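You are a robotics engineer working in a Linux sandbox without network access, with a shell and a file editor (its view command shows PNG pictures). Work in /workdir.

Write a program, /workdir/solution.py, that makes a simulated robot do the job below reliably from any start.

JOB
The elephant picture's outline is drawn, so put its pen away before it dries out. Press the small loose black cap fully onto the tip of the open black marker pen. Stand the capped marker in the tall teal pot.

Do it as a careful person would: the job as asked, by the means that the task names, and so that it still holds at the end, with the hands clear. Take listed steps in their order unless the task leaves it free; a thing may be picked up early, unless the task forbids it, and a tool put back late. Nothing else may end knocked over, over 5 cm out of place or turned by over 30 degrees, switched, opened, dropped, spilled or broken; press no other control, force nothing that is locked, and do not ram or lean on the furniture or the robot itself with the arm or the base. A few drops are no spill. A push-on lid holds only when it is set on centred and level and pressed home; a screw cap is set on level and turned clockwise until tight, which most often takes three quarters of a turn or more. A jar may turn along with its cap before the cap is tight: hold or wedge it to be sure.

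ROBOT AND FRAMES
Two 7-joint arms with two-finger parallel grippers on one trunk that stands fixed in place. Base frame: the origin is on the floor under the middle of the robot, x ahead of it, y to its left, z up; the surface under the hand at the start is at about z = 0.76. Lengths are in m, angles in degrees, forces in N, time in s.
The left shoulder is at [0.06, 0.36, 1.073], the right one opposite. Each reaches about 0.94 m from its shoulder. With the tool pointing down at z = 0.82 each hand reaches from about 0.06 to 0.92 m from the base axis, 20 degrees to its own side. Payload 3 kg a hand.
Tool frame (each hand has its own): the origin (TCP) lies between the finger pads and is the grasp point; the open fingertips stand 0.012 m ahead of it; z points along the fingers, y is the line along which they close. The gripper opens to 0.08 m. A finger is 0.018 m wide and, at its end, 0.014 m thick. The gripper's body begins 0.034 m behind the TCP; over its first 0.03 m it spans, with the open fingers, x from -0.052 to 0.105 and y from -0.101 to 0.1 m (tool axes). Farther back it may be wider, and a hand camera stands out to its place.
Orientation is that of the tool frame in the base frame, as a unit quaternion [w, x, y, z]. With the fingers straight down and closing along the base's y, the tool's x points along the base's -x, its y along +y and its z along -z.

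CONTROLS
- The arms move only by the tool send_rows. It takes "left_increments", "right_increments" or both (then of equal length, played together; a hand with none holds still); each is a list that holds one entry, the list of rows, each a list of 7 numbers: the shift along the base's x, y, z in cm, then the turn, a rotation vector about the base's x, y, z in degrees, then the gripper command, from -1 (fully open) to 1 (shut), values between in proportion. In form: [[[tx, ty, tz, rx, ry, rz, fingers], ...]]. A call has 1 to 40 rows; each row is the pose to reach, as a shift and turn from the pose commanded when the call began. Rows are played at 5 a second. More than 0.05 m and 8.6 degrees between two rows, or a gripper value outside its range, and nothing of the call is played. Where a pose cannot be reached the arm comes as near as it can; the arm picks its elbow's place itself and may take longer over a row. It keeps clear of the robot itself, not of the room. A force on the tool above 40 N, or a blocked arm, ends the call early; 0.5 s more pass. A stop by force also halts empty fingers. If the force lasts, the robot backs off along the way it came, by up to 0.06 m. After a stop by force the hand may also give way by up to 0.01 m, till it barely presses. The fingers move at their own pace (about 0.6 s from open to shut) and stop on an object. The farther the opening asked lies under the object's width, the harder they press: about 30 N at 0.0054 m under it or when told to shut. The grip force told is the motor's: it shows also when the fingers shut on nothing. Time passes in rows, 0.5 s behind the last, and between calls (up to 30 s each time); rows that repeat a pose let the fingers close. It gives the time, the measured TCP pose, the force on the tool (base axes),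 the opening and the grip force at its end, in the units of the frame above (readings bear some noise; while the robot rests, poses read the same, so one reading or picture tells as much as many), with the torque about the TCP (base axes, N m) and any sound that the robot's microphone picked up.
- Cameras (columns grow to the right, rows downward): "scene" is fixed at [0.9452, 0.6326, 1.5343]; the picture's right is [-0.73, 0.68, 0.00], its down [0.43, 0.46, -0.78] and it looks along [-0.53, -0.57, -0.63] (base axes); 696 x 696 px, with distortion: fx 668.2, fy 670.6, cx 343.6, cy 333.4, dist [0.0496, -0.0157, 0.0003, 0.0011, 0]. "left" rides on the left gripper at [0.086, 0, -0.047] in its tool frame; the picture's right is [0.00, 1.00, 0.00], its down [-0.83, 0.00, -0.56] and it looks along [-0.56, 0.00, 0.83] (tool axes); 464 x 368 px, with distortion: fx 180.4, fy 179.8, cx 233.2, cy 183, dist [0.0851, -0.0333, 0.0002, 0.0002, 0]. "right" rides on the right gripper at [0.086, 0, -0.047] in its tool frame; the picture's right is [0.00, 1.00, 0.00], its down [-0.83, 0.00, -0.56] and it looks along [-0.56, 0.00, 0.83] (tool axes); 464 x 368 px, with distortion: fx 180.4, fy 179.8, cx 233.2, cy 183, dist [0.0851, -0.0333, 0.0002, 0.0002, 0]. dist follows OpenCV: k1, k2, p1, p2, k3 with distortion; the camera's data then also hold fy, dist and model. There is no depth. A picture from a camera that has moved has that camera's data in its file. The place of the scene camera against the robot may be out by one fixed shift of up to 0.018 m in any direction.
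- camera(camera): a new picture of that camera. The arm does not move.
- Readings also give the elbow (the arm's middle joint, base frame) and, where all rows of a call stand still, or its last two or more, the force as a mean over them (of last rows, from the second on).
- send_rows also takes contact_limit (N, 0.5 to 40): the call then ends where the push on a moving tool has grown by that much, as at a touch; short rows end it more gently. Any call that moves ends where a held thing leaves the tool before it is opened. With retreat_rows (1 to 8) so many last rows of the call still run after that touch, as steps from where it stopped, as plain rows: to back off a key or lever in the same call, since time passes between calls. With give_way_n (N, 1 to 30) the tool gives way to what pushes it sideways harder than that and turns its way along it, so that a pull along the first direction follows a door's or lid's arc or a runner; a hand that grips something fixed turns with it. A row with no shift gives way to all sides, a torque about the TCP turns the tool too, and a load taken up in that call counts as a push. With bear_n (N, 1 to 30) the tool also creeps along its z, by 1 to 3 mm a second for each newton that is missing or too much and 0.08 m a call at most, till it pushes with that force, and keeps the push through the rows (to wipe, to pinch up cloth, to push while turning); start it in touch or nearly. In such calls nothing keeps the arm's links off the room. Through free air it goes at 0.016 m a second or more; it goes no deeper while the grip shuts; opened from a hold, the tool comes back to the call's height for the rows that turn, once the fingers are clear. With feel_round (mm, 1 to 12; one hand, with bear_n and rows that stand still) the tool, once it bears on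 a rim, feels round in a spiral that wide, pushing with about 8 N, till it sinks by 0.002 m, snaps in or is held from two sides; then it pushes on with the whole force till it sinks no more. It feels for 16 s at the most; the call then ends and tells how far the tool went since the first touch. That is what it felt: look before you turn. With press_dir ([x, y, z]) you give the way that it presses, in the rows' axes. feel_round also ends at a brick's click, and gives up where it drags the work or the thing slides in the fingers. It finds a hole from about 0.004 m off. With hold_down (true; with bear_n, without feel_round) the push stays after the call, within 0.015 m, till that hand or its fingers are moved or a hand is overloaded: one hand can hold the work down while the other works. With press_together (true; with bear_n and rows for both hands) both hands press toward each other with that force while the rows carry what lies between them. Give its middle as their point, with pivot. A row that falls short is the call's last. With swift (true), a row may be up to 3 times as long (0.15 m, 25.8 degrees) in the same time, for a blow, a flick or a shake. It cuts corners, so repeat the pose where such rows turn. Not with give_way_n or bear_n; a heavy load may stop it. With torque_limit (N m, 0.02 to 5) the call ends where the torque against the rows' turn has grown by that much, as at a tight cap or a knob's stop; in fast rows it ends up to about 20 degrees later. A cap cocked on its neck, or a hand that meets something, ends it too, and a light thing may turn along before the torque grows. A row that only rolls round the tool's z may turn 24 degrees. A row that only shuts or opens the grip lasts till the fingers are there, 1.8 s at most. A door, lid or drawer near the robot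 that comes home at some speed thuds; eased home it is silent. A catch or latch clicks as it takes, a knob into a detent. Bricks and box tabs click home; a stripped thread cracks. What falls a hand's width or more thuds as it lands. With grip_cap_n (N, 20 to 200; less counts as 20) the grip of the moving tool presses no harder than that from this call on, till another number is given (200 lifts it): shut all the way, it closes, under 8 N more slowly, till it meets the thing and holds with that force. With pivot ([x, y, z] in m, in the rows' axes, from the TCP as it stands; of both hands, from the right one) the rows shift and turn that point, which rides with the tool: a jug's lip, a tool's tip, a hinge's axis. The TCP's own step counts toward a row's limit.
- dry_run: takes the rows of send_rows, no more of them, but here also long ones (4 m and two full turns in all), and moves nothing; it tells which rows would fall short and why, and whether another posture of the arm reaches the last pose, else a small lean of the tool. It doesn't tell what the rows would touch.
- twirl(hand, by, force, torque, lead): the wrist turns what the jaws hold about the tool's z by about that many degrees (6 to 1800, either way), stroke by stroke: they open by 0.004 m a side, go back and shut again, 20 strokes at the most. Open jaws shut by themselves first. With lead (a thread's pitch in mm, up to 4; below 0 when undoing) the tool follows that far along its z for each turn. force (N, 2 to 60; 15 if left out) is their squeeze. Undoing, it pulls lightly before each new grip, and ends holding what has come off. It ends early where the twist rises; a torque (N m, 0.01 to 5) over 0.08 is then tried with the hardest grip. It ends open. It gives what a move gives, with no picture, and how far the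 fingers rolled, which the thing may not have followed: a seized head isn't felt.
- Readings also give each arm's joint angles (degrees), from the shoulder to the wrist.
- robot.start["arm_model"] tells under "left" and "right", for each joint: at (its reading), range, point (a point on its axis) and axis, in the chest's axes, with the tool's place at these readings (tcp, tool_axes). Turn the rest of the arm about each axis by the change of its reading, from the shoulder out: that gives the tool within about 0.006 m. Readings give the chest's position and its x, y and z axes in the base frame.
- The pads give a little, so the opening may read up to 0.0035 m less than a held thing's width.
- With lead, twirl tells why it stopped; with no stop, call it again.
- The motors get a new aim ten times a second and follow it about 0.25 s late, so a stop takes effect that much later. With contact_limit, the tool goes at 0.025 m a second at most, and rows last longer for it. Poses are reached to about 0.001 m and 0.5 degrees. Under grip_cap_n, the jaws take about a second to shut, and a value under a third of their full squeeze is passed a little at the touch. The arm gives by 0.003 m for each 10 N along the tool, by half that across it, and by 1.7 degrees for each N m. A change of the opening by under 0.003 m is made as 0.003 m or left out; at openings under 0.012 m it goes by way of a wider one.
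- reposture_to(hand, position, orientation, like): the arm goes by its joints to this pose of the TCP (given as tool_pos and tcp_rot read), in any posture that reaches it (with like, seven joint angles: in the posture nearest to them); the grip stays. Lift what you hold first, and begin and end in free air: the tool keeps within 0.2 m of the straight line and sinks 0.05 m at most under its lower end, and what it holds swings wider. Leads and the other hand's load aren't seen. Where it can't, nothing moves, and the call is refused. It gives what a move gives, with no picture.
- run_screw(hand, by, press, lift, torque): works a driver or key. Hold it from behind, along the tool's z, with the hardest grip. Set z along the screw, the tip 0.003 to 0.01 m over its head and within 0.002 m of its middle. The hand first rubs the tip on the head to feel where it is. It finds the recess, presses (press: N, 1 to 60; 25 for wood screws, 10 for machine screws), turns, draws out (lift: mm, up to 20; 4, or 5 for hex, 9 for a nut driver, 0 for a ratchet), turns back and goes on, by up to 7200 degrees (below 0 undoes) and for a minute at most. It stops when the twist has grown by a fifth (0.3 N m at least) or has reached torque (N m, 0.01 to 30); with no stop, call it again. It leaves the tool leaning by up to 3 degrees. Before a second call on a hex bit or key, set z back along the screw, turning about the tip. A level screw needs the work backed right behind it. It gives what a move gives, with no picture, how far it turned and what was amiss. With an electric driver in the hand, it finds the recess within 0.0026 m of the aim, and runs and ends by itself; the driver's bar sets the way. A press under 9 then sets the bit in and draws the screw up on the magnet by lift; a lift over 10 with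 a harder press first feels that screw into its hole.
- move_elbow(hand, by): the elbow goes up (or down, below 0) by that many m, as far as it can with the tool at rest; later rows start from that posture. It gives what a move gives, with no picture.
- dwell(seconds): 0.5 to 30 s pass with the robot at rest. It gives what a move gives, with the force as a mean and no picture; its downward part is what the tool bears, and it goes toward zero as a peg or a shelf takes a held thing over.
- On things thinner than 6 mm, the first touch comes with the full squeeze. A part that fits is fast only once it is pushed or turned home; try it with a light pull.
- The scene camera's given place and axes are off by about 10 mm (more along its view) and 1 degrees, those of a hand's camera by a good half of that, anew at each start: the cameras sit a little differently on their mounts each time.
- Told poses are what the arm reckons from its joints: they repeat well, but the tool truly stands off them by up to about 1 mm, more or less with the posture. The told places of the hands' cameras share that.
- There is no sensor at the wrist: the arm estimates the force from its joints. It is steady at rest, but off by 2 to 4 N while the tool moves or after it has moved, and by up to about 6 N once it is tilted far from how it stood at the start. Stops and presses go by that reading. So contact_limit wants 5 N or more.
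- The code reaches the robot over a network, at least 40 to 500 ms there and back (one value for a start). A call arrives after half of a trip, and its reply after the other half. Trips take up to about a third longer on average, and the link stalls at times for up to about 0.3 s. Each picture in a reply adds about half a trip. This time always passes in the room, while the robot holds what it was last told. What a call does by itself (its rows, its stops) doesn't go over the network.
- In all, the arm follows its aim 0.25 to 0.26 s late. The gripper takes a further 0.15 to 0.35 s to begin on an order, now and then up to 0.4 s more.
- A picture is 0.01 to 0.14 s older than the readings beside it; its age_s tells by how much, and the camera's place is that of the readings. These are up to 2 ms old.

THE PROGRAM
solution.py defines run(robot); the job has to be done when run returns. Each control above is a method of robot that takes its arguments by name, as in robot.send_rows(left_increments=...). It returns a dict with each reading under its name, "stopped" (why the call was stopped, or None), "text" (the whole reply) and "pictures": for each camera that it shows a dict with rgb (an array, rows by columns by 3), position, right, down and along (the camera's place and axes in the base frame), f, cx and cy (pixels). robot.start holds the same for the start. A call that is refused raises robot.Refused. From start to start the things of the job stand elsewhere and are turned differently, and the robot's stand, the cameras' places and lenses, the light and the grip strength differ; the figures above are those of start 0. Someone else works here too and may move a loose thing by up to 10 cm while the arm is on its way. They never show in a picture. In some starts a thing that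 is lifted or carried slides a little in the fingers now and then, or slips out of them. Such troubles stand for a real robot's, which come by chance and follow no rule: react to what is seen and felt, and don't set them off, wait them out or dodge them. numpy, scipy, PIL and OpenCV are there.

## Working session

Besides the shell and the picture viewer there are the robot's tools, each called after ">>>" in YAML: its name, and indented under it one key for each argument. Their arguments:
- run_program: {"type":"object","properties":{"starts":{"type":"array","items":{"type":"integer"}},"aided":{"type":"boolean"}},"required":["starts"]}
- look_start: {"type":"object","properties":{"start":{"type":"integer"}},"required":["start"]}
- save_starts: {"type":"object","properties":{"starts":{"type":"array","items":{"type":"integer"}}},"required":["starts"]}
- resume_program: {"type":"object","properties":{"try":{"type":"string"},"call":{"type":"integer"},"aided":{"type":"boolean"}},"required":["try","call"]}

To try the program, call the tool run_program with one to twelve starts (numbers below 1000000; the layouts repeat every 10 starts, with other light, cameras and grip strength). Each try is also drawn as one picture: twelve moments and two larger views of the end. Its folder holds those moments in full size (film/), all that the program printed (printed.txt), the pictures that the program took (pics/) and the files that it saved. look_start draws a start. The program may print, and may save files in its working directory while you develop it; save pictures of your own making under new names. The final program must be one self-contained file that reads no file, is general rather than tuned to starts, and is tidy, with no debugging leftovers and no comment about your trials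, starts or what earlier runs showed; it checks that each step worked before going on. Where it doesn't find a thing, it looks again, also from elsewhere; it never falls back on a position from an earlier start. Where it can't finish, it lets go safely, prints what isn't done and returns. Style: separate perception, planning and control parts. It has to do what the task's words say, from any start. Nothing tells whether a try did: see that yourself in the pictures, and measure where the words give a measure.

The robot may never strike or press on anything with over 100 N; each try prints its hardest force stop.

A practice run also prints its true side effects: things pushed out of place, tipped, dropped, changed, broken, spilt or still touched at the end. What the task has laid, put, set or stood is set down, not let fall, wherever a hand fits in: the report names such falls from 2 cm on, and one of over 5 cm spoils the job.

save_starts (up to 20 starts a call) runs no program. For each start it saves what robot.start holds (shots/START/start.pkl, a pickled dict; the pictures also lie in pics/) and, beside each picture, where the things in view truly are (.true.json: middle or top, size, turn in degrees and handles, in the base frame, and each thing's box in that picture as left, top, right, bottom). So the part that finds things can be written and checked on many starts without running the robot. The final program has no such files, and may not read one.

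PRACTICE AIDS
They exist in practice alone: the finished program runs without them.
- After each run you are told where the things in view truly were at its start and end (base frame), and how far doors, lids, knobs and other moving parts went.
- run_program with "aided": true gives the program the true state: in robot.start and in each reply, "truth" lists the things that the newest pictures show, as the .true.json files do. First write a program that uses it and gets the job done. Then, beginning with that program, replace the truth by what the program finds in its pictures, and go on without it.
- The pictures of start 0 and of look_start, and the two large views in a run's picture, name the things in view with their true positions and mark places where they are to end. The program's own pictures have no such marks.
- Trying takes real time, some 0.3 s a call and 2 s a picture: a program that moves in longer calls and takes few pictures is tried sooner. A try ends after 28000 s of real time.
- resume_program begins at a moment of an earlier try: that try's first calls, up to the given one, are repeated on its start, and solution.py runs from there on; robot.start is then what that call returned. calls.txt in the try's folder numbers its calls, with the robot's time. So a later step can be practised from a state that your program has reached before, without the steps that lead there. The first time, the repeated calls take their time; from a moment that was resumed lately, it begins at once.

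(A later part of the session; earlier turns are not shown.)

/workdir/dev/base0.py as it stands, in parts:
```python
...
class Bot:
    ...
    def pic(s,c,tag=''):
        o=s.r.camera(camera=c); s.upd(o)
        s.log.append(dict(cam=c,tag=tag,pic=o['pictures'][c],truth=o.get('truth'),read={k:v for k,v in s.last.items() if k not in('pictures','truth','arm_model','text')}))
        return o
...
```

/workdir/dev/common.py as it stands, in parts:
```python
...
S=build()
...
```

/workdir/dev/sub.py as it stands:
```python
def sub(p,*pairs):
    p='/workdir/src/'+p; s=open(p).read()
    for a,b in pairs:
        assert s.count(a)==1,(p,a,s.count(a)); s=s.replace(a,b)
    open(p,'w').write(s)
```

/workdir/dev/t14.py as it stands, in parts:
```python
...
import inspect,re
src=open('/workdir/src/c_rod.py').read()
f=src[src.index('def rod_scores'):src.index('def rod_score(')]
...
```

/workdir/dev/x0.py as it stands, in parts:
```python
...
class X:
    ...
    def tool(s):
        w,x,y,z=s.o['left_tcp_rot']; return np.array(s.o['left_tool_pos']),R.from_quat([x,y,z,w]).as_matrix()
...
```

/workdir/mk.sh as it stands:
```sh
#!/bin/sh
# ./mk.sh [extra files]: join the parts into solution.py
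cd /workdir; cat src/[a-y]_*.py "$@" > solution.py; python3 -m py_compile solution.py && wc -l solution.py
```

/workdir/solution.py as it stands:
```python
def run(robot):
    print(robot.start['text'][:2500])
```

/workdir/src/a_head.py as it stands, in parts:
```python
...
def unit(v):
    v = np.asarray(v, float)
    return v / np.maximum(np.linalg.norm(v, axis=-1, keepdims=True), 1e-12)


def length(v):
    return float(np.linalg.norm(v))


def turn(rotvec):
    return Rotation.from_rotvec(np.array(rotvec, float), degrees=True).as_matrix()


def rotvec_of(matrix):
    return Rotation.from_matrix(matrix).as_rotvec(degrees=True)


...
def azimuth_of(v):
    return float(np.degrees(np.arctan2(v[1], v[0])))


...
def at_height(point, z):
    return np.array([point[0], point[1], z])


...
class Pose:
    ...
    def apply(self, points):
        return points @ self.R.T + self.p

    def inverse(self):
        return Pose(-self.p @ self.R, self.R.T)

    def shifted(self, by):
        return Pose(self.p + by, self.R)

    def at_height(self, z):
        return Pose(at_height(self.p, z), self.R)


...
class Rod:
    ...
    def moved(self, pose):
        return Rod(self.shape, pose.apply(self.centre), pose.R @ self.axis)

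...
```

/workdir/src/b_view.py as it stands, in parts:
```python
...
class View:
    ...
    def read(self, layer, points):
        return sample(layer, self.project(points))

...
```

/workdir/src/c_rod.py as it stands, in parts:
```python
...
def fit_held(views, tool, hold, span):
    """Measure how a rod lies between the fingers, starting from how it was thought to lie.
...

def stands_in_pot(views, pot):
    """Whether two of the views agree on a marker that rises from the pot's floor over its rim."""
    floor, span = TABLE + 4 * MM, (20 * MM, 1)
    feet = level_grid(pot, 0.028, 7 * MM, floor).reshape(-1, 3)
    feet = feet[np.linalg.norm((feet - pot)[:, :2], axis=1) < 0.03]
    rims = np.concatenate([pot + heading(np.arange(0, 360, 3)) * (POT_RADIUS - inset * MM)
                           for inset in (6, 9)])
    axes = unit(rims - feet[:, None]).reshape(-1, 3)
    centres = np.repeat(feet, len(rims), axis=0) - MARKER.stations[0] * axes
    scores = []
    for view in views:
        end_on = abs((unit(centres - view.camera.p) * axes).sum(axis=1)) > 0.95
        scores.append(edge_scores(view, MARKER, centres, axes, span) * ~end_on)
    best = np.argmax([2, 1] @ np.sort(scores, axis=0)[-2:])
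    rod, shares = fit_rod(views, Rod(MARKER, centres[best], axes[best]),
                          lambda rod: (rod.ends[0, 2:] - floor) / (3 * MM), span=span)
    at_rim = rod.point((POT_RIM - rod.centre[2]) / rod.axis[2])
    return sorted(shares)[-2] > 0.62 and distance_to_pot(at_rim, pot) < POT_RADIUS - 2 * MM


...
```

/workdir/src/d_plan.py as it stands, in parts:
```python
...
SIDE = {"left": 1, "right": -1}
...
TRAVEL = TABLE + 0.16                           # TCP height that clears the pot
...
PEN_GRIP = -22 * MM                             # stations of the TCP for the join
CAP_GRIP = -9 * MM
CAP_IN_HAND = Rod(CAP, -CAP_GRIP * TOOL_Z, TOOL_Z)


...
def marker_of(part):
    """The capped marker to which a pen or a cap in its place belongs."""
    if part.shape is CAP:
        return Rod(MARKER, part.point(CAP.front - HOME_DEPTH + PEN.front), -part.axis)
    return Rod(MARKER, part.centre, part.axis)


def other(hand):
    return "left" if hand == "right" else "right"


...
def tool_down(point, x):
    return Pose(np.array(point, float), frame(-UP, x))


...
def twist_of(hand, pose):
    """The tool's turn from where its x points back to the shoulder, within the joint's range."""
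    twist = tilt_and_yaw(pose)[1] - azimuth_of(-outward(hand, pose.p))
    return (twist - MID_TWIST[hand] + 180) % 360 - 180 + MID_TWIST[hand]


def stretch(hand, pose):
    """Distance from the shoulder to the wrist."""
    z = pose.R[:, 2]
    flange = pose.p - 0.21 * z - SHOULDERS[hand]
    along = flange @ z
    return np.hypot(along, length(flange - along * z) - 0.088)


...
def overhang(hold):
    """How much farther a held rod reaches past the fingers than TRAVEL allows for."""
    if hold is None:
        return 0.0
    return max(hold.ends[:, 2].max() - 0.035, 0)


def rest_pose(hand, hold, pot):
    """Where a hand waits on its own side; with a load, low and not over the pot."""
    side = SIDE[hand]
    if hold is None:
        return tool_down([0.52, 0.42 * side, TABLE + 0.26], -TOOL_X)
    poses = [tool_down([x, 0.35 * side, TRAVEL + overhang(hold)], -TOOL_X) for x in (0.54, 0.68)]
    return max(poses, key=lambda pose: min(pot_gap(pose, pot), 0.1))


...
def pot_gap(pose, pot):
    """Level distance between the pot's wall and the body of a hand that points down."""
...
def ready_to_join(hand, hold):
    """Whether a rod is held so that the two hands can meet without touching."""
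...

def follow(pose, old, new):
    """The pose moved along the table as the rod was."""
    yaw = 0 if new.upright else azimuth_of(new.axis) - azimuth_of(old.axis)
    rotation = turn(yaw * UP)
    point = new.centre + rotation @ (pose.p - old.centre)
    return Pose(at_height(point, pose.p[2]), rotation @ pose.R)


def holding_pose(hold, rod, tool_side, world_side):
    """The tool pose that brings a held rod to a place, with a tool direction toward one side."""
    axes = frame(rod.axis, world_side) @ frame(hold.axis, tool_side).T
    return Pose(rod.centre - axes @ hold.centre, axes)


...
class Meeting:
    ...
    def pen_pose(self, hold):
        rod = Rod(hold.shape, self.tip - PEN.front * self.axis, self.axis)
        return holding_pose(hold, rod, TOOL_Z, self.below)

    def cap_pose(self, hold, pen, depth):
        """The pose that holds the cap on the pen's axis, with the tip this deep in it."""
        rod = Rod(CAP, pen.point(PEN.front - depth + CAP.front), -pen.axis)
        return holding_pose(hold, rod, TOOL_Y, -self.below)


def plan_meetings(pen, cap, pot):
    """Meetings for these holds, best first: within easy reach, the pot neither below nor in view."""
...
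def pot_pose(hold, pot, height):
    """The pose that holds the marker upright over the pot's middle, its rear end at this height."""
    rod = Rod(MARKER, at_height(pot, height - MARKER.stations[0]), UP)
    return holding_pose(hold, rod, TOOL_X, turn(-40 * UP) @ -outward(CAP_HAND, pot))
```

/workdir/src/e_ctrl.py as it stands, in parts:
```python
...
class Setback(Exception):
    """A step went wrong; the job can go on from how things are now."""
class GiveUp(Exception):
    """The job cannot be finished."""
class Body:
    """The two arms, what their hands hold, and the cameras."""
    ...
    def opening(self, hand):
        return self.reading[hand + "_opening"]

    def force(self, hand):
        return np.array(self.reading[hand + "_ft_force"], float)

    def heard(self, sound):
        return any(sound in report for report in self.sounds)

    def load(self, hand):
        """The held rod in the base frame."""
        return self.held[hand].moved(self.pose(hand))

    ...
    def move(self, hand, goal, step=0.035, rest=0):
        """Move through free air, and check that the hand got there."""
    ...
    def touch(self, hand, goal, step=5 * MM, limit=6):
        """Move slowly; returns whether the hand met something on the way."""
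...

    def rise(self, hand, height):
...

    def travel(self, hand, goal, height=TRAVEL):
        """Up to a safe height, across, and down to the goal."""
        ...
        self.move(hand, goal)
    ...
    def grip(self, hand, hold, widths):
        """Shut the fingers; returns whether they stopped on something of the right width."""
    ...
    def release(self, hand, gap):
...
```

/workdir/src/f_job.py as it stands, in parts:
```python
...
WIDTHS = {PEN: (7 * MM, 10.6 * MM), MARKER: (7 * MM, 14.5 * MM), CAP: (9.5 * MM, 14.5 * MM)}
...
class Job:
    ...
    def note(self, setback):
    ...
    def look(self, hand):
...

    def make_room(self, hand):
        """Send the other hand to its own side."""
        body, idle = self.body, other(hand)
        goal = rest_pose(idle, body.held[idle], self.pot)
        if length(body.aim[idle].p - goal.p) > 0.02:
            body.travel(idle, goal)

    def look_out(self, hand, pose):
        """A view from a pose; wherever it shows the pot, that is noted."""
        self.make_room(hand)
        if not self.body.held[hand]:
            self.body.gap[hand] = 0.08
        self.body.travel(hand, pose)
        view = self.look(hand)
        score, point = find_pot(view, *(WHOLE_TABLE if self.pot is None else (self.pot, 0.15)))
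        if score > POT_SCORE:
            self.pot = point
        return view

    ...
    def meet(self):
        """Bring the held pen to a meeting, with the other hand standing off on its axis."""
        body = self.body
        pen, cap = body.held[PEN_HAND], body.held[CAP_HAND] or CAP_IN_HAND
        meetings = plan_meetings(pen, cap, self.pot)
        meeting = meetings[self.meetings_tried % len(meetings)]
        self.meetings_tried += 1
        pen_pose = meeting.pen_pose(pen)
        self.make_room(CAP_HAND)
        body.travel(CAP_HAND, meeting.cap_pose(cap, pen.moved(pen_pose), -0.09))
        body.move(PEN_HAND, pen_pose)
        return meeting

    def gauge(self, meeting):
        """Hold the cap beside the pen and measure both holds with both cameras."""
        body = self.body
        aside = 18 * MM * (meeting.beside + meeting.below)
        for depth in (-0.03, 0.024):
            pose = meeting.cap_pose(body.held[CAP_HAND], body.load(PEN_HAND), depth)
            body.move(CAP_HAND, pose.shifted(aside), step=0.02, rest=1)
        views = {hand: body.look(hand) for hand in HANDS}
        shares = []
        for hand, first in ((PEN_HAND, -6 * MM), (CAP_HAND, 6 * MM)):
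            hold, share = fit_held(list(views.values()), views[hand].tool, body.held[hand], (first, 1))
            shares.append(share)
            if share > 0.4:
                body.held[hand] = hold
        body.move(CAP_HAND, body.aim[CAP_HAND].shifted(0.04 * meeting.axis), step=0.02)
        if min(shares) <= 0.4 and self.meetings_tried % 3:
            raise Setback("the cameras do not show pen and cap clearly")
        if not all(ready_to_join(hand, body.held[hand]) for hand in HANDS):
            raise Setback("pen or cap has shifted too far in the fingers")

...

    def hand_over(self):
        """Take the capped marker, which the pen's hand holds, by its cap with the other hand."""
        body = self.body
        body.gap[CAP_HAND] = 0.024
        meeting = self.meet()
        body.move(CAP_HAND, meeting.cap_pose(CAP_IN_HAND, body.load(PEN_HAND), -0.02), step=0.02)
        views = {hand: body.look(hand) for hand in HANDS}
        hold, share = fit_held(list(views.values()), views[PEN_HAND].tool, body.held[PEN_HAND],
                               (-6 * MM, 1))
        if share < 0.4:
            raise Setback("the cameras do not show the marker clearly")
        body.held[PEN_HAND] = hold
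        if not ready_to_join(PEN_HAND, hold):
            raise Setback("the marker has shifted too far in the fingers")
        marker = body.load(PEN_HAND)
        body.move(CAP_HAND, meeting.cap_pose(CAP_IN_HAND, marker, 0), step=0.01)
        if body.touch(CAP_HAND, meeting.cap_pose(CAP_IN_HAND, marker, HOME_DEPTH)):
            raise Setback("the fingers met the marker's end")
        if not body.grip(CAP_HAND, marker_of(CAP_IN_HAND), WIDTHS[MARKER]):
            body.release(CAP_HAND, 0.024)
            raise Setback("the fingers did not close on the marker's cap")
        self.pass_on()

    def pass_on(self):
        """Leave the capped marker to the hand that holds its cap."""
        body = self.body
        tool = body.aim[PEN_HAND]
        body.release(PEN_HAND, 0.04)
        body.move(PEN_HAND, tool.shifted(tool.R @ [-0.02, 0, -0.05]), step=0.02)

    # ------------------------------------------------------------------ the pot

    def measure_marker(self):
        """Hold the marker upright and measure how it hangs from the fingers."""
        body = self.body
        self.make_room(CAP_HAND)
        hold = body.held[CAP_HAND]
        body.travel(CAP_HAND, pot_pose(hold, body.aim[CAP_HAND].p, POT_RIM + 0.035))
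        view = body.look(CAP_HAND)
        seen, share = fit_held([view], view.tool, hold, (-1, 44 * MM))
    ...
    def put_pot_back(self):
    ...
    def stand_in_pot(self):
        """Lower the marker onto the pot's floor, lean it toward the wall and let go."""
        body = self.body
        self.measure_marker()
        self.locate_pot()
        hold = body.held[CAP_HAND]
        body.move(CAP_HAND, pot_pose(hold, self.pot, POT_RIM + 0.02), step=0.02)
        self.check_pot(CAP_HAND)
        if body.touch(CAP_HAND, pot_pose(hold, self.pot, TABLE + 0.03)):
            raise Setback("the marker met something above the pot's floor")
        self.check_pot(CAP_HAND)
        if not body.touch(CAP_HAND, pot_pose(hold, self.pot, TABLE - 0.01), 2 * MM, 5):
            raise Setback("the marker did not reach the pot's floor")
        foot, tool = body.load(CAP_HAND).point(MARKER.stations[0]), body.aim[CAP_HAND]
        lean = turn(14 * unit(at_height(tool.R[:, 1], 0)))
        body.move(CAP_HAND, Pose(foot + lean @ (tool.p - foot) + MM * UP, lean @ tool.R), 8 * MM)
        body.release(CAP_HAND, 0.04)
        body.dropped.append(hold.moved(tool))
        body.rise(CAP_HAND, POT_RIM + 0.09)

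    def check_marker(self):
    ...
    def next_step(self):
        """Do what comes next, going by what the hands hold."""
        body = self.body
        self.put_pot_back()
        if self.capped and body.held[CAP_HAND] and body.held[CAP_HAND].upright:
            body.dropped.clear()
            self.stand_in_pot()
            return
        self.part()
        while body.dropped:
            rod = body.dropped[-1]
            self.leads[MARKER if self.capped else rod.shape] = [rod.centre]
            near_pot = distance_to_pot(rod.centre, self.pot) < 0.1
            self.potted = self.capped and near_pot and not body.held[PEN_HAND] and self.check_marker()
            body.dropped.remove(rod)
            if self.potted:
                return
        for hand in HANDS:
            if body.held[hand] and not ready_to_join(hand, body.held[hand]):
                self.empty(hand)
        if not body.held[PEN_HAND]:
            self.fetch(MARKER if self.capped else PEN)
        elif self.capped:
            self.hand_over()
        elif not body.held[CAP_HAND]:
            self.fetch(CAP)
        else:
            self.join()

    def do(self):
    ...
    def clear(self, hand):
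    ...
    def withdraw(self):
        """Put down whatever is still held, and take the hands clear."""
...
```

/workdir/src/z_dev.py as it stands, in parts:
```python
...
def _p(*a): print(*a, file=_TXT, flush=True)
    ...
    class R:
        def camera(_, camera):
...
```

```bash
cd /workdir && grep -l "did not get" runs/*/printed.txt | head -20; grep -h "did not get" runs/01[0-9]*/printed.txt runs/020*/printed.txt | cut -c1-120 | sort | uniq -c; cat src/b_view.py
```

```text
runs/007_start0/printed.txt
runs/008_start4/printed.txt
runs/012_start908007/printed.txt
runs/012_start910009/printed.txt
runs/018_start912000/printed.txt
runs/018_start912003/printed.txt
runs/018_start912007/printed.txt
runs/020_start124/printed.txt
     16 Trying again: the left hand did not get where it should (out of reach).
      1 Trying again: the left hand did not get where it should (stopped in row 11 (right hand): the force on the tool passed it
     21 Trying again: the right hand did not get where it should (out of reach).
# ====================================================================== perception

def told_pose(picture):
    axes = np.column_stack([picture["right"], picture["down"], picture["along"]])
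    return Pose(np.array(picture["position"], float), Rotation.from_matrix(axes).as_matrix())


def sample(layer, pixels):
    return map_coordinates(layer, [pixels[..., 1], pixels[..., 0]], order=1, mode="nearest")


class View:
    """A picture and the pose of its camera; from a hand, also the tool's pose and opening."""

    def __init__(self, picture, camera, tool=None, opening=None):
        self.camera, self.tool, self.opening = camera, tool, opening
        self.focal = np.array([picture["f"], picture.get("fy", picture["f"])])
        self.middle = np.array([picture["cx"], picture["cy"]])
        self.distortion = picture.get("dist", [0.0] * 5)
        rgb = cv2.GaussianBlur(picture["rgb"].astype(np.float32), (0, 0), 0.6)
        log_rgb = np.log(rgb + 10)
        red, green, blue = np.moveaxis(log_rgb, 2, 0)
        # Warm colour counts as light, so that black stands out on wood as it does on paper.
        self.light = rgb.mean(axis=2) + 1.2 * np.maximum(rgb[..., 0] - rgb[..., 2], 0)
        self.log_light = np.log(self.light + 10)
        self.paint = np.maximum(blue - np.minimum(red, green), red - green - 0.45)
        self.teal = (green + blue) / 2 - red
        self.contrast = cv2.morphologyEx(log_rgb, cv2.MORPH_GRADIENT, np.ones((5, 5))).max(axis=2)

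    def lens(self, local):
        """Pixels of points that are given in the camera's axes."""
        k1, k2, p1, p2 = self.distortion[:4]
        depth = np.maximum(local[..., 2], 1e-4)
        u, v = local[..., 0] / depth, local[..., 1] / depth
        r2 = np.minimum(u * u + v * v, 3.0)
        gain = 1 + k1 * r2 + k2 * r2 * r2
        bent = np.stack([u * gain + 2 * p1 * u * v + p2 * (r2 + 2 * u * u),
                         v * gain + 2 * p2 * u * v + p1 * (r2 + 2 * v * v)], axis=-1)
        return bent * self.focal + self.middle

    def project(self, points):
        return self.lens((points - self.camera.p) @ self.camera.R)

    def read(self, layer, points):
        return sample(layer, self.project(points))

    def pixel_size(self, points):
        return np.maximum((points - self.camera.p) @ self.camera.R[:, 2], 0.02) / self.focal[0]

    def shows(self, points, margin=2):
        """Which points lie in the picture and are clear of the camera's own fingers."""
        pixels = self.project(points)
        size = np.array(self.light.shape[::-1])
        seen = ((pixels >= margin) & (pixels <= size - 1 - margin)).all(axis=-1)
        if self.tool is None:
            return seen
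        into_tool = self.tool.inverse()
        eye = into_tool.apply(self.camera.p)
        rays = into_tool.apply(points) - eye
        crossing = eye + rays * ((9 * MM - eye[0]) / np.minimum(rays[..., :1], -1e-6))
        over_tips = crossing[..., 2] > 14 * MM
        far_side = crossing[..., 1] + 0.25 * (crossing[..., 1] - eye[1])
        in_gap = np.maximum(abs(crossing[..., 1]), abs(far_side)) < self.opening / 2 - 8 * MM
        return seen & (over_tips | in_gap)

    def edges(self, pixels, normals, reach):
        """The strongest step from dark to light along each normal, and its contrast."""
        steps = np.arange(-reach - 1, reach + 1.01, 0.25)
        profile = sample(self.light, pixels[:, None] + normals[:, None] * steps[:, None])
        rise, steps = profile[:, 8:] - profile[:, :-8], steps[4:-4]
        best, height = steps[rise.argmax(axis=1)], rise.max(axis=1)
        weight = np.maximum(rise - 0.6 * height[:, None], 0) * (abs(steps - best[:, None]) < 1.6)
        offset = weight @ steps / np.maximum(weight.sum(axis=1), 1e-9)
        return pixels + normals * offset[:, None], height * (abs(best) < reach)


def image_normals(pixels, ahead, outside):
    """Unit normals of outlines that run from pixels to ahead, pointing toward outside."""
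    tangent = unit(ahead - pixels)
    outward = outside - pixels
    return unit(outward - tangent * (outward * tangent).sum(axis=-1, keepdims=True))


class HandCamera:
    """Finds where a hand's camera truly sits from the dark finger pads in its pictures."""

    # Outline of a pad in the tool's axes; y is counted from the pad's gripping face.
    PAD = np.array([[9, 2, 10.7], [9, 9.25, 10.7], [9, 9.22, -3.54],
                    [-5.8, 7.2, -5.54], [-5.8, 2, -5.54]]) * MM

    def __init__(self, picture, tool):
        self.told_mount = tool.inverse() * told_pose(picture)
        self.mount = self.told_mount

    def view(self, picture, opening):
        tool = told_pose(picture) * self.told_mount.inverse()
        return View(picture, tool * self.mount, tool, opening)

    def _pad_outline(self, view):
        corners = self.PAD + [0, view.opening / 2, 0]
        sides = np.repeat(np.diff(corners, axis=0), 5, axis=0)
        share = np.tile(np.linspace(0.2, 0.8, 5), len(corners) - 1)[:, None]
        points = np.repeat(corners[:-1], 5, axis=0) + sides * share
        mirror = np.array([1, -1, 1])
        points, sides = np.r_[points, points * mirror], np.r_[sides, -sides * mirror]
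        into_camera = self.mount.inverse()
        pixels = view.lens(into_camera.apply(points))
        tangent = unit(view.lens(into_camera.apply(points + 0.01 * sides)) - pixels)
        return points, pixels, np.column_stack([tangent[:, 1], -tangent[:, 0]])

    def _mount(self, change):
        return Pose(self.told_mount.p + change[:3] * MM, turn(change[3:]) @ self.told_mount.R)

    def calibrate(self, views):
        """Fit the mount to views of the empty hand; returns the share of the outline found."""
        self.mount = self.told_mount
        shifts = np.array(list(product(np.arange(-24, 25, 2.0), repeat=3)))
        contrast = 0
        for view in views:
            points, _, normals = self._pad_outline(view)
            pixels = view.lens((points - self.mount.p - shifts[:, None] * MM) @ self.mount.R)
            step = (sample(view.log_light, pixels + 3 * normals)
                    - sample(view.log_light, pixels - 3 * normals))
            contrast = contrast + np.clip(step, -0.5, 0.5).mean(axis=1)
        change = np.r_[shifts[np.argmax(contrast)], 0, 0, 0]
        for reach in (4, 3, 2):
            self.mount, found = self._mount(change), []
            for view in views:
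                points, pixels, normals = self._pad_outline(view)
                edges, height = view.edges(pixels, normals, reach)
                found.append((view, points[height > 12], edges[height > 12], normals[height > 12]))

            def misfit(x):
                into_camera = self._mount(x).inverse()
                return np.concatenate([((view.lens(into_camera.apply(points)) - edges) * normals)
                                       .sum(axis=1) for view, points, edges, normals in found])

            change = least_squares(lambda x: np.r_[soften(misfit(x), 0.4), x[3:] / 0.15],
                                   change).x
        self.mount = self._mount(change)
        for view in views:
            view.camera = view.tool * self.mount
        return np.sum(abs(misfit(change)) < 0.7) / (40 * len(views))


def soften(errors, scale):
    """Residuals whose squares make a Cauchy loss."""
    return np.sign(errors) * scale * np.sqrt(np.log1p((errors / scale) ** 2))
```

```bash
cd /workdir/dev && python3 - <<'E'
from common import *
pen=S.Rod(S.PEN,np.array([21.7,0,8.6])*1e-3,S.TOOL_X); cap=S.Rod(S.CAP,np.array([9.1,0,7.7])*1e-3,S.TOOL_X)
np.set_printoptions(precision=3)
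for m in S.plan_meetings(pen,cap,np.array([0.32,0.03,0.86]))[:3]:
    pp=m.pen_pose(pen); cp=m.cap_pose(cap,pen.moved(pp),-0.09)
    print(m.tip,S.azimuth_of(m.axis),pp.p,Rot.from_matrix(pp.R).as_quat()[[3,0,1,2]],S.stretch('right',pp),'|',cp.p,Rot.from_matrix(cp.R).as_quat()[[3,0,1,2]],S.stretch('left',cp),S.twist_of('left',cp))
E
```

```text
[ 0.58 -0.05  0.96] 135.0 [ 0.624 -0.094  0.899] [-0.39   0.347  0.837  0.162] 0.6152066558634994 | [0.531 0.01  1.052] [ 0.478  0.706  0.031 -0.521] 0.5745882585371108 -138.378182251532
[0.62 0.04 0.96] 135.0 [ 0.664 -0.004  0.899] [-0.39   0.347  0.837  0.162] 0.6755090441231238 | [0.571 0.1   1.052] [ 0.478  0.706  0.031 -0.521] 0.5994600167664037 -148.02913429431874
[ 0.58 -0.05  0.96] 155.0 [ 0.637 -0.076  0.899] [-0.413  0.196  0.885  0.091] 0.6825514253820023 | [ 0.513 -0.01   1.052] [ 0.561  0.69   0.153 -0.43 ] 0.4842448552321586 -115.74668464144355
```

```bash
cd /workdir/dev && cat sub.py && python3 - <<'E'
from sub import sub
sub('d_plan.py',
('''def rest_pose(hand, hold, pot):
    """Where a hand waits on its own side; with a load, low and not over the pot."""
    side = SIDE[hand]
    if hold is None:
        return tool_down([0.52, 0.42 * side, TABLE + 0.26], -TOOL_X)
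    poses = [tool_down([x, 0.35 * side, TRAVEL + overhang(hold)], -TOOL_X) for x in (0.54, 0.68)]
    return max(poses, key=lambda pose: min(pot_gap(pose, pot), 0.1))
''','''def rest_pose(hand, hold, pot, busy=()):
    """Where a hand waits, well aside from any busy points; with a load, low and not over the pot."""
    side, least = SIDE[hand], 0.42 if hold is None else 0.35
    y = side * (0.48 if any(point[1] * side > least - 0.3 for point in busy) else least)
    if hold is None:
        return tool_down([0.52, y, TABLE + 0.26], -TOOL_X)
    poses = [tool_down([x, y, TRAVEL + overhang(hold)], -TOOL_X) for x in (0.54, 0.68)]
    return max(poses, key=lambda pose: min(pot_gap(pose, pot), 0.1))
'''),
('''CAP_IN_HAND = Rod(CAP, -CAP_GRIP * TOOL_Z, TOOL_Z)
''','''PEN_IN_HAND = Rod(PEN, -PEN_GRIP * TOOL_X, TOOL_X)
CAP_IN_HAND = Rod(CAP, -CAP_GRIP * TOOL_Z, TOOL_Z)
'''),
('''def follow(pose, old, new):''','''def turned_about(pose, point, rotvec):
    rotation = turn(rotvec)
    return Pose(point + rotation @ (pose.p - point), rotation @ pose.R)


def follow(pose, old, new):'''),
('''    rotation = turn(yaw * UP)
    point = new.centre + rotation @ (pose.p - old.centre)
    return Pose(at_height(point, pose.p[2]), rotation @ pose.R)
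''','''    return turned_about(pose, old.centre, yaw * UP).shifted(at_height(new.centre - old.centre, 0))
'''))
sub('c_rod.py',
('''def stands_in_pot(views, pot):''','''def clinging_side(view, hold):
    """On which pad of the open fingers, +1 or -1 along the tool's y, a marker has stayed."""
    aside = (view.opening / 2 - max(hold.shape.radii)) * TOOL_Y
    return max((1, -1), key=lambda side: fit_held(
        [view], view.tool, Rod(hold.shape, hold.centre + side * aside, hold.axis), (0, 1))[1])


def stands_in_pot(views, pot):'''))
sub('f_job.py',
('''    def make_room(self, hand):
        """Send the other hand to its own side."""
        body, idle = self.body, other(hand)
        goal = rest_pose(idle, body.held[idle], self.pot)
''','''    def make_room(self, hand, *places):
        """Send the other hand out of the way of a hand that is to go to these places."""
        body, idle = self.body, other(hand)
        goal = rest_pose(idle, body.held[idle], self.pot, (body.aim[hand].p, *places))
'''),
('''        self.make_room(hand)
        if not self.body.held[hand]:''','''        self.make_room(hand, pose.p)
        if not self.body.held[hand]:'''),
('''            self.make_room(hand)
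            self.attempt = plan''','''            self.make_room(hand, pose.p)
            self.attempt = plan'''),
('''        self.make_room(hand)
        self.attempt = hand, pose''','''        self.make_room(hand, pose.p)
        self.attempt = hand, pose'''),
('''        self.make_room(CAP_HAND)
        body.travel(CAP_HAND, meeting.cap_pose(cap, pen.moved(pen_pose), -0.09))
''','''        stand_off = meeting.cap_pose(cap, pen.moved(pen_pose), -0.09)
        self.make_room(CAP_HAND, stand_off.p)
        body.travel(CAP_HAND, stand_off)
'''),
('''                self.make_room(CAP_HAND)
                pose = pot_pose(''','''                self.make_room(CAP_HAND, self.pot)
                pose = pot_pose('''),
('''        self.make_room(hand)
        body.gap[hand] = 0.036
''','''        self.make_room(hand, pose.p, goal)
        body.gap[hand] = 0.036
'''),
('''        lean = turn(14 * unit(at_height(tool.R[:, 1], 0)))
        body.move(CAP_HAND, Pose(foot + lean @ (tool.p - foot) + MM * UP, lean @ tool.R), 8 * MM)
        body.release(CAP_HAND, 0.04)
        body.dropped.append(hold.moved(tool))
        body.rise(CAP_HAND, POT_RIM + 0.09)
''','''        lean = 14 * unit(at_height(tool.R[:, 1], 0))
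        body.move(CAP_HAND, turned_about(tool, foot, lean).shifted(MM * UP), 8 * MM)
        body.release(CAP_HAND, 0.04)
        body.dropped.append(hold.moved(tool))
        body.rise(CAP_HAND, POT_RIM + 0.09)
        self.check_release(hold)

    def check_release(self, hold):
        """Feel whether the marker has come up with the fingers; if so, have it taken off them."""
        body = self.body
        view = body.look(CAP_HAND)
        if body.grip(CAP_HAND, hold, WIDTHS[MARKER]):
            body.dropped.clear()
            self.peel_off(clinging_side(view, hold))
            raise Setback("the marker clung to a finger")
'''),
('''    # ------------------------------------------------------------------ the pot
''','''    def peel_off(self, side):
        """Take the marker's barrel with the pen's hand and lever the cap off the pad it clings to."""
        body, hold = self.body, marker_of(PEN_IN_HAND)
        meeting = plan_meetings(PEN_IN_HAND, CAP_IN_HAND, self.pot)[0]
        pose = meeting.pen_pose(hold)
        self.make_room(CAP_HAND, meeting.tip)
        body.travel(CAP_HAND, holding_pose(body.held[CAP_HAND], hold.moved(pose), TOOL_X, meeting.below))
        body.gap[PEN_HAND] = 0.036
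        body.travel(PEN_HAND, pose.shifted(-0.04 * meeting.below))
        if body.touch(PEN_HAND, pose) or not body.grip(PEN_HAND, hold, WIDTHS[MARKER]):
            body.release(PEN_HAND, 0.036)
            body.move(PEN_HAND, pose.shifted(-0.06 * meeting.below))
            raise Setback("the fingers did not close on the marker's barrel")
        body.held[CAP_HAND], tool = None, body.aim[CAP_HAND]
        to_pad, shut = side * tool.R[:, 1], body.opening(CAP_HAND)
        for gap in (0.02, 0.03, 0.04):
            body.gap[CAP_HAND] = gap
            body.run({CAP_HAND: tool.shifted((shut - gap) / 2 * to_pad)}, rest=1)
        hinge = body.load(PEN_HAND).front + max(CAP.radii) * to_pad
        for angle in (10, 20, 30):
            peeled = turned_about(pose, hinge, angle * np.cross(meeting.axis, to_pad))
            body.run({PEN_HAND: peeled}, step=6 * MM, contact_limit=15)
        body.touch(PEN_HAND, body.aim[PEN_HAND].shifted(-10 * MM * to_pad), limit=15)

    # ------------------------------------------------------------------ the pot
'''),
('''        self.put_pot_back()
        if self.capped and body.held[CAP_HAND] and''','''        self.put_pot_back()
        if self.capped and body.heard("pop"):
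            self.capped = False
            raise GiveUp("the cap has come off again")
        if self.capped and body.held[CAP_HAND] and'''))
E
cat > ../src/z_resume.py <<'E'


# ---- resume harness (not in the final file)
def make_job(robot, start, runname):
    st = pickle.load(open(f'/workdir/shots/{start}/start.pkl', 'rb')); real = robot.start
    class Fake:
        start = st
    job = Job(Fake); b = job.body
    b.robot, b.reading = robot, real
    b.aim = {h: b.pose(h) for h in HANDS}; b.gap = {h: b.opening(h) for h in HANDS}
    L = pickle.load(open(f'/workdir/runs/{runname}/log.pkl', 'rb'))
    for h in HANDS:
        e = [e for e in L if e['kind'] == 'pic' and e['cam'] == h][-1]
        b.cameras[h].mount = Pose(*e['tool']).inverse() * Pose(*e['camera'])
    return job
def finish(job, first):
    try:
        try: first()
        except Setback as s: job.note(s)
        job.survey = lambda: None
        job.do(); print('Done')
    except (GiveUp, Setback) as t: print('Not done', t)
    job.withdraw()
_pl3 = Body._play
def _play3(self, paths, options):
    try: return _pl3(self, paths, options)
    finally:
        if any(f.name in ('peel_off', 'part') for f in traceback.extract_stack()):
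            o = self.robot.camera(camera='left'); T = self.pose('left').inverse()
            _p('     ', list(paths), self.force('left'), self.force('right'), self.opening('left'), self.opening('right'), [(t['name'][7:], T.apply(np.array(t['centre'])) * 1000) for t in o.get('truth', []) if t['name'] in ('marker pen', 'marker cap') and t['centre'][2] > 0.8], self.reading['left_joint angles'], self.reading['right_joint angles'])
Body._play = _play3
def run(robot):
    job = make_job(robot, 125, '020_start125'); job.capped = True; job.pot = np.array([0.494, 0.19, 0.86])
    hold = Rod(MARKER, np.array([5.2, -1.9, 64.1]) * MM, unit([-1.7, 1.6, -57.2]))
    try: finish(job, lambda: job.check_release(hold))
    finally: pickle.dump(_LOG, open('log.pkl', 'wb'))
E
cd /workdir; ./mk.sh src/z_dev.py src/z_resume.py
```

```text
def sub(p,*pairs):
    p='/workdir/src/'+p; s=open(p).read()
    for a,b in pairs:
        assert s.count(a)==1,(p,a,s.count(a)); s=s.replace(a,b)
    open(p,'w').write(s)
1921 solution.py
```

>>> save_starts:
  starts: [125]

```text
shots/125: start.pkl, pics/000_scene.true.json, pics/000_right.true.json, pics/000_left.true.json
```

```bash
cd /workdir && grep -h -o "heard: [a-z, ]*" runs/*/dev.txt | sort | uniq -c; grep -l "heard: pop" runs/*/dev.txt
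```

```text
     37 heard: snap
     22 heard: thud
      1 heard: thud, thud
```

>>> resume_program:
  try: "020_start125"
  call: 91
  aided: true

```text
start 125: the program ran to its end; ended at 291 s after 63 calls; force stops 0; side effects: black marker/cap is still touched; picture: runs/033_start125/film.png
truly, at the start (base frame, m): marker pen middle [0.743, -0.08, 0.765], turned 75.0 degrees; brush pot middle [0.495, 0.188, 0.81], turned 116.0 degrees; blank board middle [0.68, 0.36, 0.762], turned -97.0 degrees; stick-on mirror middle [0.632, 0.118, 0.762], turned -90.0 degrees; stick-on mirror middle [0.659, 0.124, 0.762], turned -90.0 degrees; backing card middle [0.65, 0.1, 0.76], turned -78.0 degrees; stick-on mirror middle [0.641, 0.075, 0.762], turned -90.0 degrees; stick-on mirror middle [0.668, 0.081, 0.762], turned -90.0 degrees; marker cap middle [0.642, 0.484, 0.766], turned 85.0 degrees; blue marker pen middle [0.695, 0.48, 0.766], turned 85.0 degrees; marker cap middle [0.632, 0.51, 0.766], turned 92.0 degrees; red marker pen middle [0.685, 0.512, 0.766], turned 92.0 degrees; flower picture middle [0.825, 0.145, 0.762], turned -84.0 degrees; marker cap middle [0.57, -0.039, 0.781], turned -90.0 degrees; flat paintbrush middle [0.668, -0.304, 0.767], turned 45.0 degrees
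truly, at the end (base frame, m): marker pen middle [0.52, 0.454, 0.956], turned 165.0 degrees; brush pot middle [0.497, 0.2, 0.81], turned 116.0 degrees; marker cap middle [0.519, 0.454, 1.008], turned 24.0 degrees; tape roll middle [0.63, -0.387, 0.763], turned 96.0 degrees; eraser middle [0.62, -0.5, 0.766], turned -65.0 degrees; marker cap middle [0.642, 0.484, 0.766], turned 85.0 degrees; marker cap middle [0.632, 0.51, 0.766], turned 92.0 degrees; blank board middle [0.68, 0.36, 0.762], turned -97.0 degrees; flat paintbrush middle [0.668, -0.304, 0.767], turned 45.0 degrees; blue marker pen middle [0.695, 0.48, 0.766], turned 85.0 degrees; red marker pen middle [0.685, 0.512, 0.766], turned 92.0 degrees; pencil middle [0.734, -0.392, 0.763], turned -14.0 degrees; mixing cup middle [0.75, -0.445, 0.776], turned -90.0 degrees; elephant picture middle [0.731, -0.221, 0.762], turned -107.0 degrees; rinsing glass middle [0.85, -0.455, 0.803], turned -90.0 degrees; craft dryer middle [0.769, -0.633, 0.783], turned 160.0 degrees
truly, parts that move: dryer switch slides from 0 (shut) to 16 (open) mm: -0 at the start, -0 to -0 on the way, -0 at the end; painting turntable turns from 0 (shut) to 360 (open) degrees: 0 at the start, 0 to 0 on the way, 0 at the end
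Trying again: the capped marker slipped out of the fingers.
Not done the capped marker is nowhere to be seen
```

```bash
cd /workdir && cut -c1-330 runs/033_start125/dev.txt | head -40; ls runs | tail -4
```

```text
/workdir/runs/033_start125
   fit_held capped marker [ 5.2 32.6 64.1] ax [ -1.7   1.6 -57.2] -> capped marker [ 3.  30.  64.1] ax [  0.9   2.4 -57.2] 1.0
   fit_held capped marker [  5.2 -36.4  64.1] ax [ -1.7   1.6 -57.2] -> capped marker [-10.  -37.5  68.2] ax [ 13.4  -0.1 -55.7] 0.43
      ['right'] [ 0.  -0.1 -1.1] [-1.1  1.3 -1. ] 0.0107 0.0406 [('pen', array([-0.8, -1. , 63.5])), ('cap', array([-0.1, -0.5, 11.5]))] [13.5, -6.5, 6.1, 146.2, 1.2, 40.2, -37.7] [-13.4, -8.7, -1.3, 136.6, 0.2, 52.3, -15.1]
      ['left'] [-0.5 -0.1  0. ] [-1.1  0.6 -0.1] 0.0107 0.0406 [('pen', array([ 0.1, -0.9, 64. ])), ('cap', array([ 1. , -0.5, 11. ]))] [13.6, -13.5, 5.8, 142.4, 1.9, 51.1, -38.2] [-13.4, -8.7, -1.2, 136.6, 0.0, 52.3, -14.9]
      ['left'] [-2.7  2.7 -0.1] [-1.2  0.  -0.6] 0.0107 0.0406 [('pen', array([-0.3, -1.3, 65.1])), ('cap', array([ 0.8, -0.4, 12. ]))] [40.2, 26.7, 2.7, 106.9, -13.0, 4.9, 10.1] [-13.4, -8.7, -1.2, 136.6, 0.0, 52.2, -14.9]
      ['left'] [-1.   1.4  0.3] [-1.5  0.3 -0.6] 0.0107 0.0406 [('pen', array([-0.4, -1.3, 63.9])), ('cap', array([ 0.2,  0.2, 11.3]))] [42.4, 32.2, -0.2, 107.1, -14.0, -0.8, 11.7] [-13.4, -8.7, -1.2, 136.6, 0.0, 52.2, -14.9]
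      ['right'] [-1.9  1.1 -0.2] [-1.6 -1.2 -0.9] 0.0107 0.0365 [('pen', array([-0.3, -1.1, 64.2])), ('cap', array([ 0.3,  0.4, 11.6]))] [42.4, 32.1, -0.2, 107.0, -14.0, -0.7, 11.7] [-3.9, 43.7, 7.9, 80.0, 29.8, 93.3, 40.0]
      ['right'] [-1.3  0.6 -0.3] [ 0.1 -1.4 -0.2] 0.0107 0.0365 [('pen', array([-0.3, -1.4, 64. ])), ('cap', array([ 0.3,  0.2, 11.4]))] [42.4, 32.1, -0.2, 107.0, -14.0, -0.7, 11.6] [-2.5, 42.1, 8.4, 86.9, 30.8, 87.7, 38.7]
      ['right'] [-2.  -0.2 -0.1] [ 1.1 -0.6 -0.1] 0.0107 0.0099 [('pen', array([-0.4, -0.9, 64.1])), ('cap', array([ 0.8, -0.2, 11. ]))] [42.0, 32.1, 0.2, 107.1, -13.9, -0.7, 11.5] [-2.5, 42.1, 8.4, 86.9, 30.8, 87.8, 38.7]
   call 189.1 ['left'] dict_keys([]) stopped in row 2 (right hand): the held thing left the tool; the commanded pose is now the [] [array([ 599.8, -165.8,  962.5])]
      ['left'] [-0.6 -0.5  0.6] [-0.9  0.2 -2.3] 0.0206 0.0 [('pen', array([-1.3,  2.6, 64.2])), ('cap', array([ 0.3,  4. , 11.3]))] [43.0, 32.2, -0.5, 107.2, -14.0, -1.7, 12.0] [-2.5, 42.0, 8.4, 87.1, 30.8, 87.5, 38.6]
   NOTE the capped marker slipped out of the fingers
      ['left'] [-1.5  1.2 -1.1] [-1.2 -0.6 -1.3] 0.0206 0.0 [('pen', array([-0.7,  3.4, 64.2])), ('cap', array([ 0. ,  4.1, 11.1]))] [40.7, 16.8, 1.9, 120.1, -13.6, 1.1, 11.1] [-2.5, 42.1, 8.4, 87.1, 30.8, 87.6, 38.6]
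[192.0] > inspect capped marker [ 628.9 -189.   908.6]
   pot 0.0 [344.  40.]
   pot 0.0 [344.  40.]
[204.5] < inspect None
   pot 0.71 [494. 200.]
[210.1] > inspect capped marker [675.2 504.2 765.1]
   pot 0.02 [602. 290.]
   pot 0.0 [642. 344.]
[220.2] < inspect None
   pot 0.04 [506.  72.]
   pot 0.05 [592. 106.]
   pot 0.24 [498. 200.]
   pot 0.0 [344.  50.]
   pot 0.45 [498. 200.]
   pot 0.0 [348.  50.]
[255.1] > inspect capped marker [ 720.1 -387.4  765.2]
   pot 0.0 [368. 264.]
   pot 0.0 [348.  50.]
[263.6] < inspect None
   pot 0.64 [494. 204.]
   pot 0.07 [636.  98.]
[274.6] > inspect capped marker [857.2 177.3 765. ]
   pot 0.0 [636. 188.]
   pot 0.0 [516.  72.]
[285.1] < inspect None
029_start125
030_start124
031_start124
033_start125
```

View /workdir/runs/033_start125/film.png

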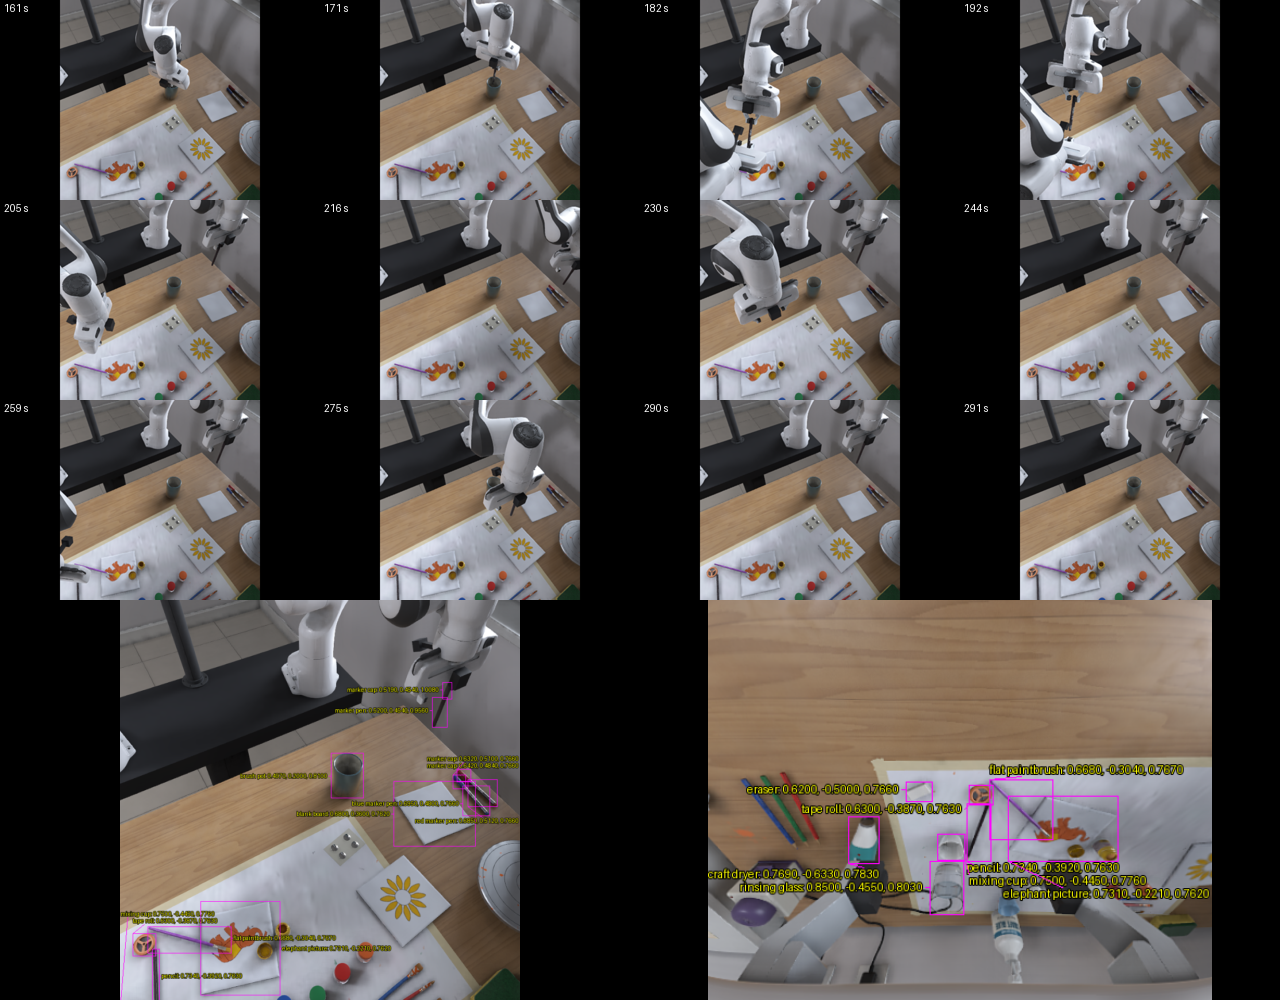

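```bash
cd /workdir/dev && python3 - <<'E'
import pickle
st=pickle.load(open('/workdir/shots/125/start.pkl','rb'))
m=st['arm_model']['left']
print([j['range'] for j in (m['joints'] if 'joints' in m else [v for v in m.values() if isinstance(v,dict) and 'range' in v])])
from sub import sub
sub('d_plan.py',('PEN_IN_HAND = Rod(PEN, -PEN_GRIP * TOOL_X, TOOL_X)','PEN_IN_HAND = Rod(PEN, -PEN_GRIP * TOOL_X + 3 * MM * TOOL_Z, TOOL_X)'))
sub('f_job.py',
('''    def hand_over(self):
''','''    def gauge_marker(self, hand):
        """Measure with both cameras how a hand holds the marker; returns the marker in its place."""
        body = self.body
        views = {name: body.look(name) for name in HANDS}
        hold, share = fit_held(list(views.values()), views[hand].tool, body.held[hand],
                               (-6 * MM, 1) if hand == PEN_HAND else (-1, 44 * MM))
        if share < 0.4:
            raise Setback("the cameras do not show the marker clearly")
        body.held[hand] = hold
        return body.load(hand)

    def hand_over(self):
'''),
('''        views = {hand: body.look(hand) for hand in HANDS}
        hold, share = fit_held(list(views.values()), views[PEN_HAND].tool, body.held[PEN_HAND],
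                               (-6 * MM, 1))
        if share < 0.4:
            raise Setback("the cameras do not show the marker clearly")
        body.held[PEN_HAND] = hold
        if not ready_to_join(PEN_HAND, hold):
            raise Setback("the marker has shifted too far in the fingers")
        marker = body.load(PEN_HAND)
''','''        marker = self.gauge_marker(PEN_HAND)
        if not ready_to_join(PEN_HAND, body.held[PEN_HAND]):
            raise Setback("the marker has shifted too far in the fingers")
'''),
('''        body.travel(PEN_HAND, pose.shifted(-0.04 * meeting.below))
''','''        body.travel(PEN_HAND, pose.shifted(-0.04 * meeting.below))
        pose = holding_pose(hold, self.gauge_marker(CAP_HAND), TOOL_Z, meeting.below)
        body.move(PEN_HAND, pose.shifted(-0.03 * meeting.below))
'''))
s=open('../src/z_resume.py').read()
s=s.replace("self.reading['left_joint angles'], self.reading['right_joint angles'])","[(self.pose('right').inverse().apply(np.array(t['centre'])) * 1000) for t in o.get('truth', []) if t['name'] == 'marker pen'], round(length(rotvec_of(self.pose('right').R @ self.aim['right'].R.T))))")
open('../src/z_resume.py','w').write(s)
E
cd /workdir; ./mk.sh src/z_dev.py src/z_resume.py
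```

```text
[]
1928 solution.py
```

>>> resume_program:
  try: "020_start125"
  call: 90
  aided: true

```text
start 125: the program ran to its end; ended at 421 s after 146 calls; force stops 0; side effects: none; picture: runs/034_start125/film.png
truly, at the start (base frame, m): marker pen middle [0.743, -0.08, 0.765], turned 75.0 degrees; brush pot middle [0.495, 0.188, 0.81], turned 116.0 degrees; blank board middle [0.68, 0.36, 0.762], turned -97.0 degrees; stick-on mirror middle [0.632, 0.118, 0.762], turned -90.0 degrees; stick-on mirror middle [0.659, 0.124, 0.762], turned -90.0 degrees; backing card middle [0.65, 0.1, 0.76], turned -78.0 degrees; stick-on mirror middle [0.641, 0.075, 0.762], turned -90.0 degrees; stick-on mirror middle [0.668, 0.081, 0.762], turned -90.0 degrees; marker cap middle [0.642, 0.484, 0.766], turned 85.0 degrees; blue marker pen middle [0.695, 0.48, 0.766], turned 85.0 degrees; marker cap middle [0.632, 0.51, 0.766], turned 92.0 degrees; red marker pen middle [0.685, 0.512, 0.766], turned 92.0 degrees; flower picture middle [0.825, 0.145, 0.762], turned -84.0 degrees; marker cap middle [0.57, -0.039, 0.781], turned -90.0 degrees; flat paintbrush middle [0.668, -0.304, 0.767], turned 45.0 degrees
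truly, at the end (base frame, m): marker pen middle [0.503, 0.172, 0.83], turned 143.0 degrees; brush pot middle [0.495, 0.188, 0.81], turned 116.0 degrees; tape roll middle [0.63, -0.387, 0.763], turned 96.0 degrees; eraser middle [0.62, -0.5, 0.766], turned -65.0 degrees; marker cap middle [0.642, 0.484, 0.766], turned 85.0 degrees; marker cap middle [0.632, 0.51, 0.766], turned 92.0 degrees; marker cap middle [0.51, 0.158, 0.88], turned 2.0 degrees; blank board middle [0.68, 0.36, 0.762], turned -97.0 degrees; flat paintbrush middle [0.669, -0.304, 0.767], turned 45.0 degrees; blue marker pen middle [0.695, 0.48, 0.766], turned 85.0 degrees; red marker pen middle [0.685, 0.512, 0.766], turned 92.0 degrees; pencil middle [0.734, -0.392, 0.763], turned -14.0 degrees; mixing cup middle [0.75, -0.445, 0.776], turned -90.0 degrees; elephant picture middle [0.731, -0.221, 0.762], turned -108.0 degrees; dryer switch middle [0.776, -0.635, 0.81], slid to -0.0 (shut 0.0, open 0.016); rinsing glass middle [0.85, -0.455, 0.803], turned -90.0 degrees
truly, parts that move: dryer switch slides from 0 (shut) to 16 (open) mm: -0 at the start, -0 to -0 on the way, -0 at the end
Trying again: the marker clung to a finger.
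Trying again: the marker has shifted too far in the fingers.
Trying again: the capped marker is no longer where it was.
Trying again: the capped marker slipped out of the fingers.
Done
```

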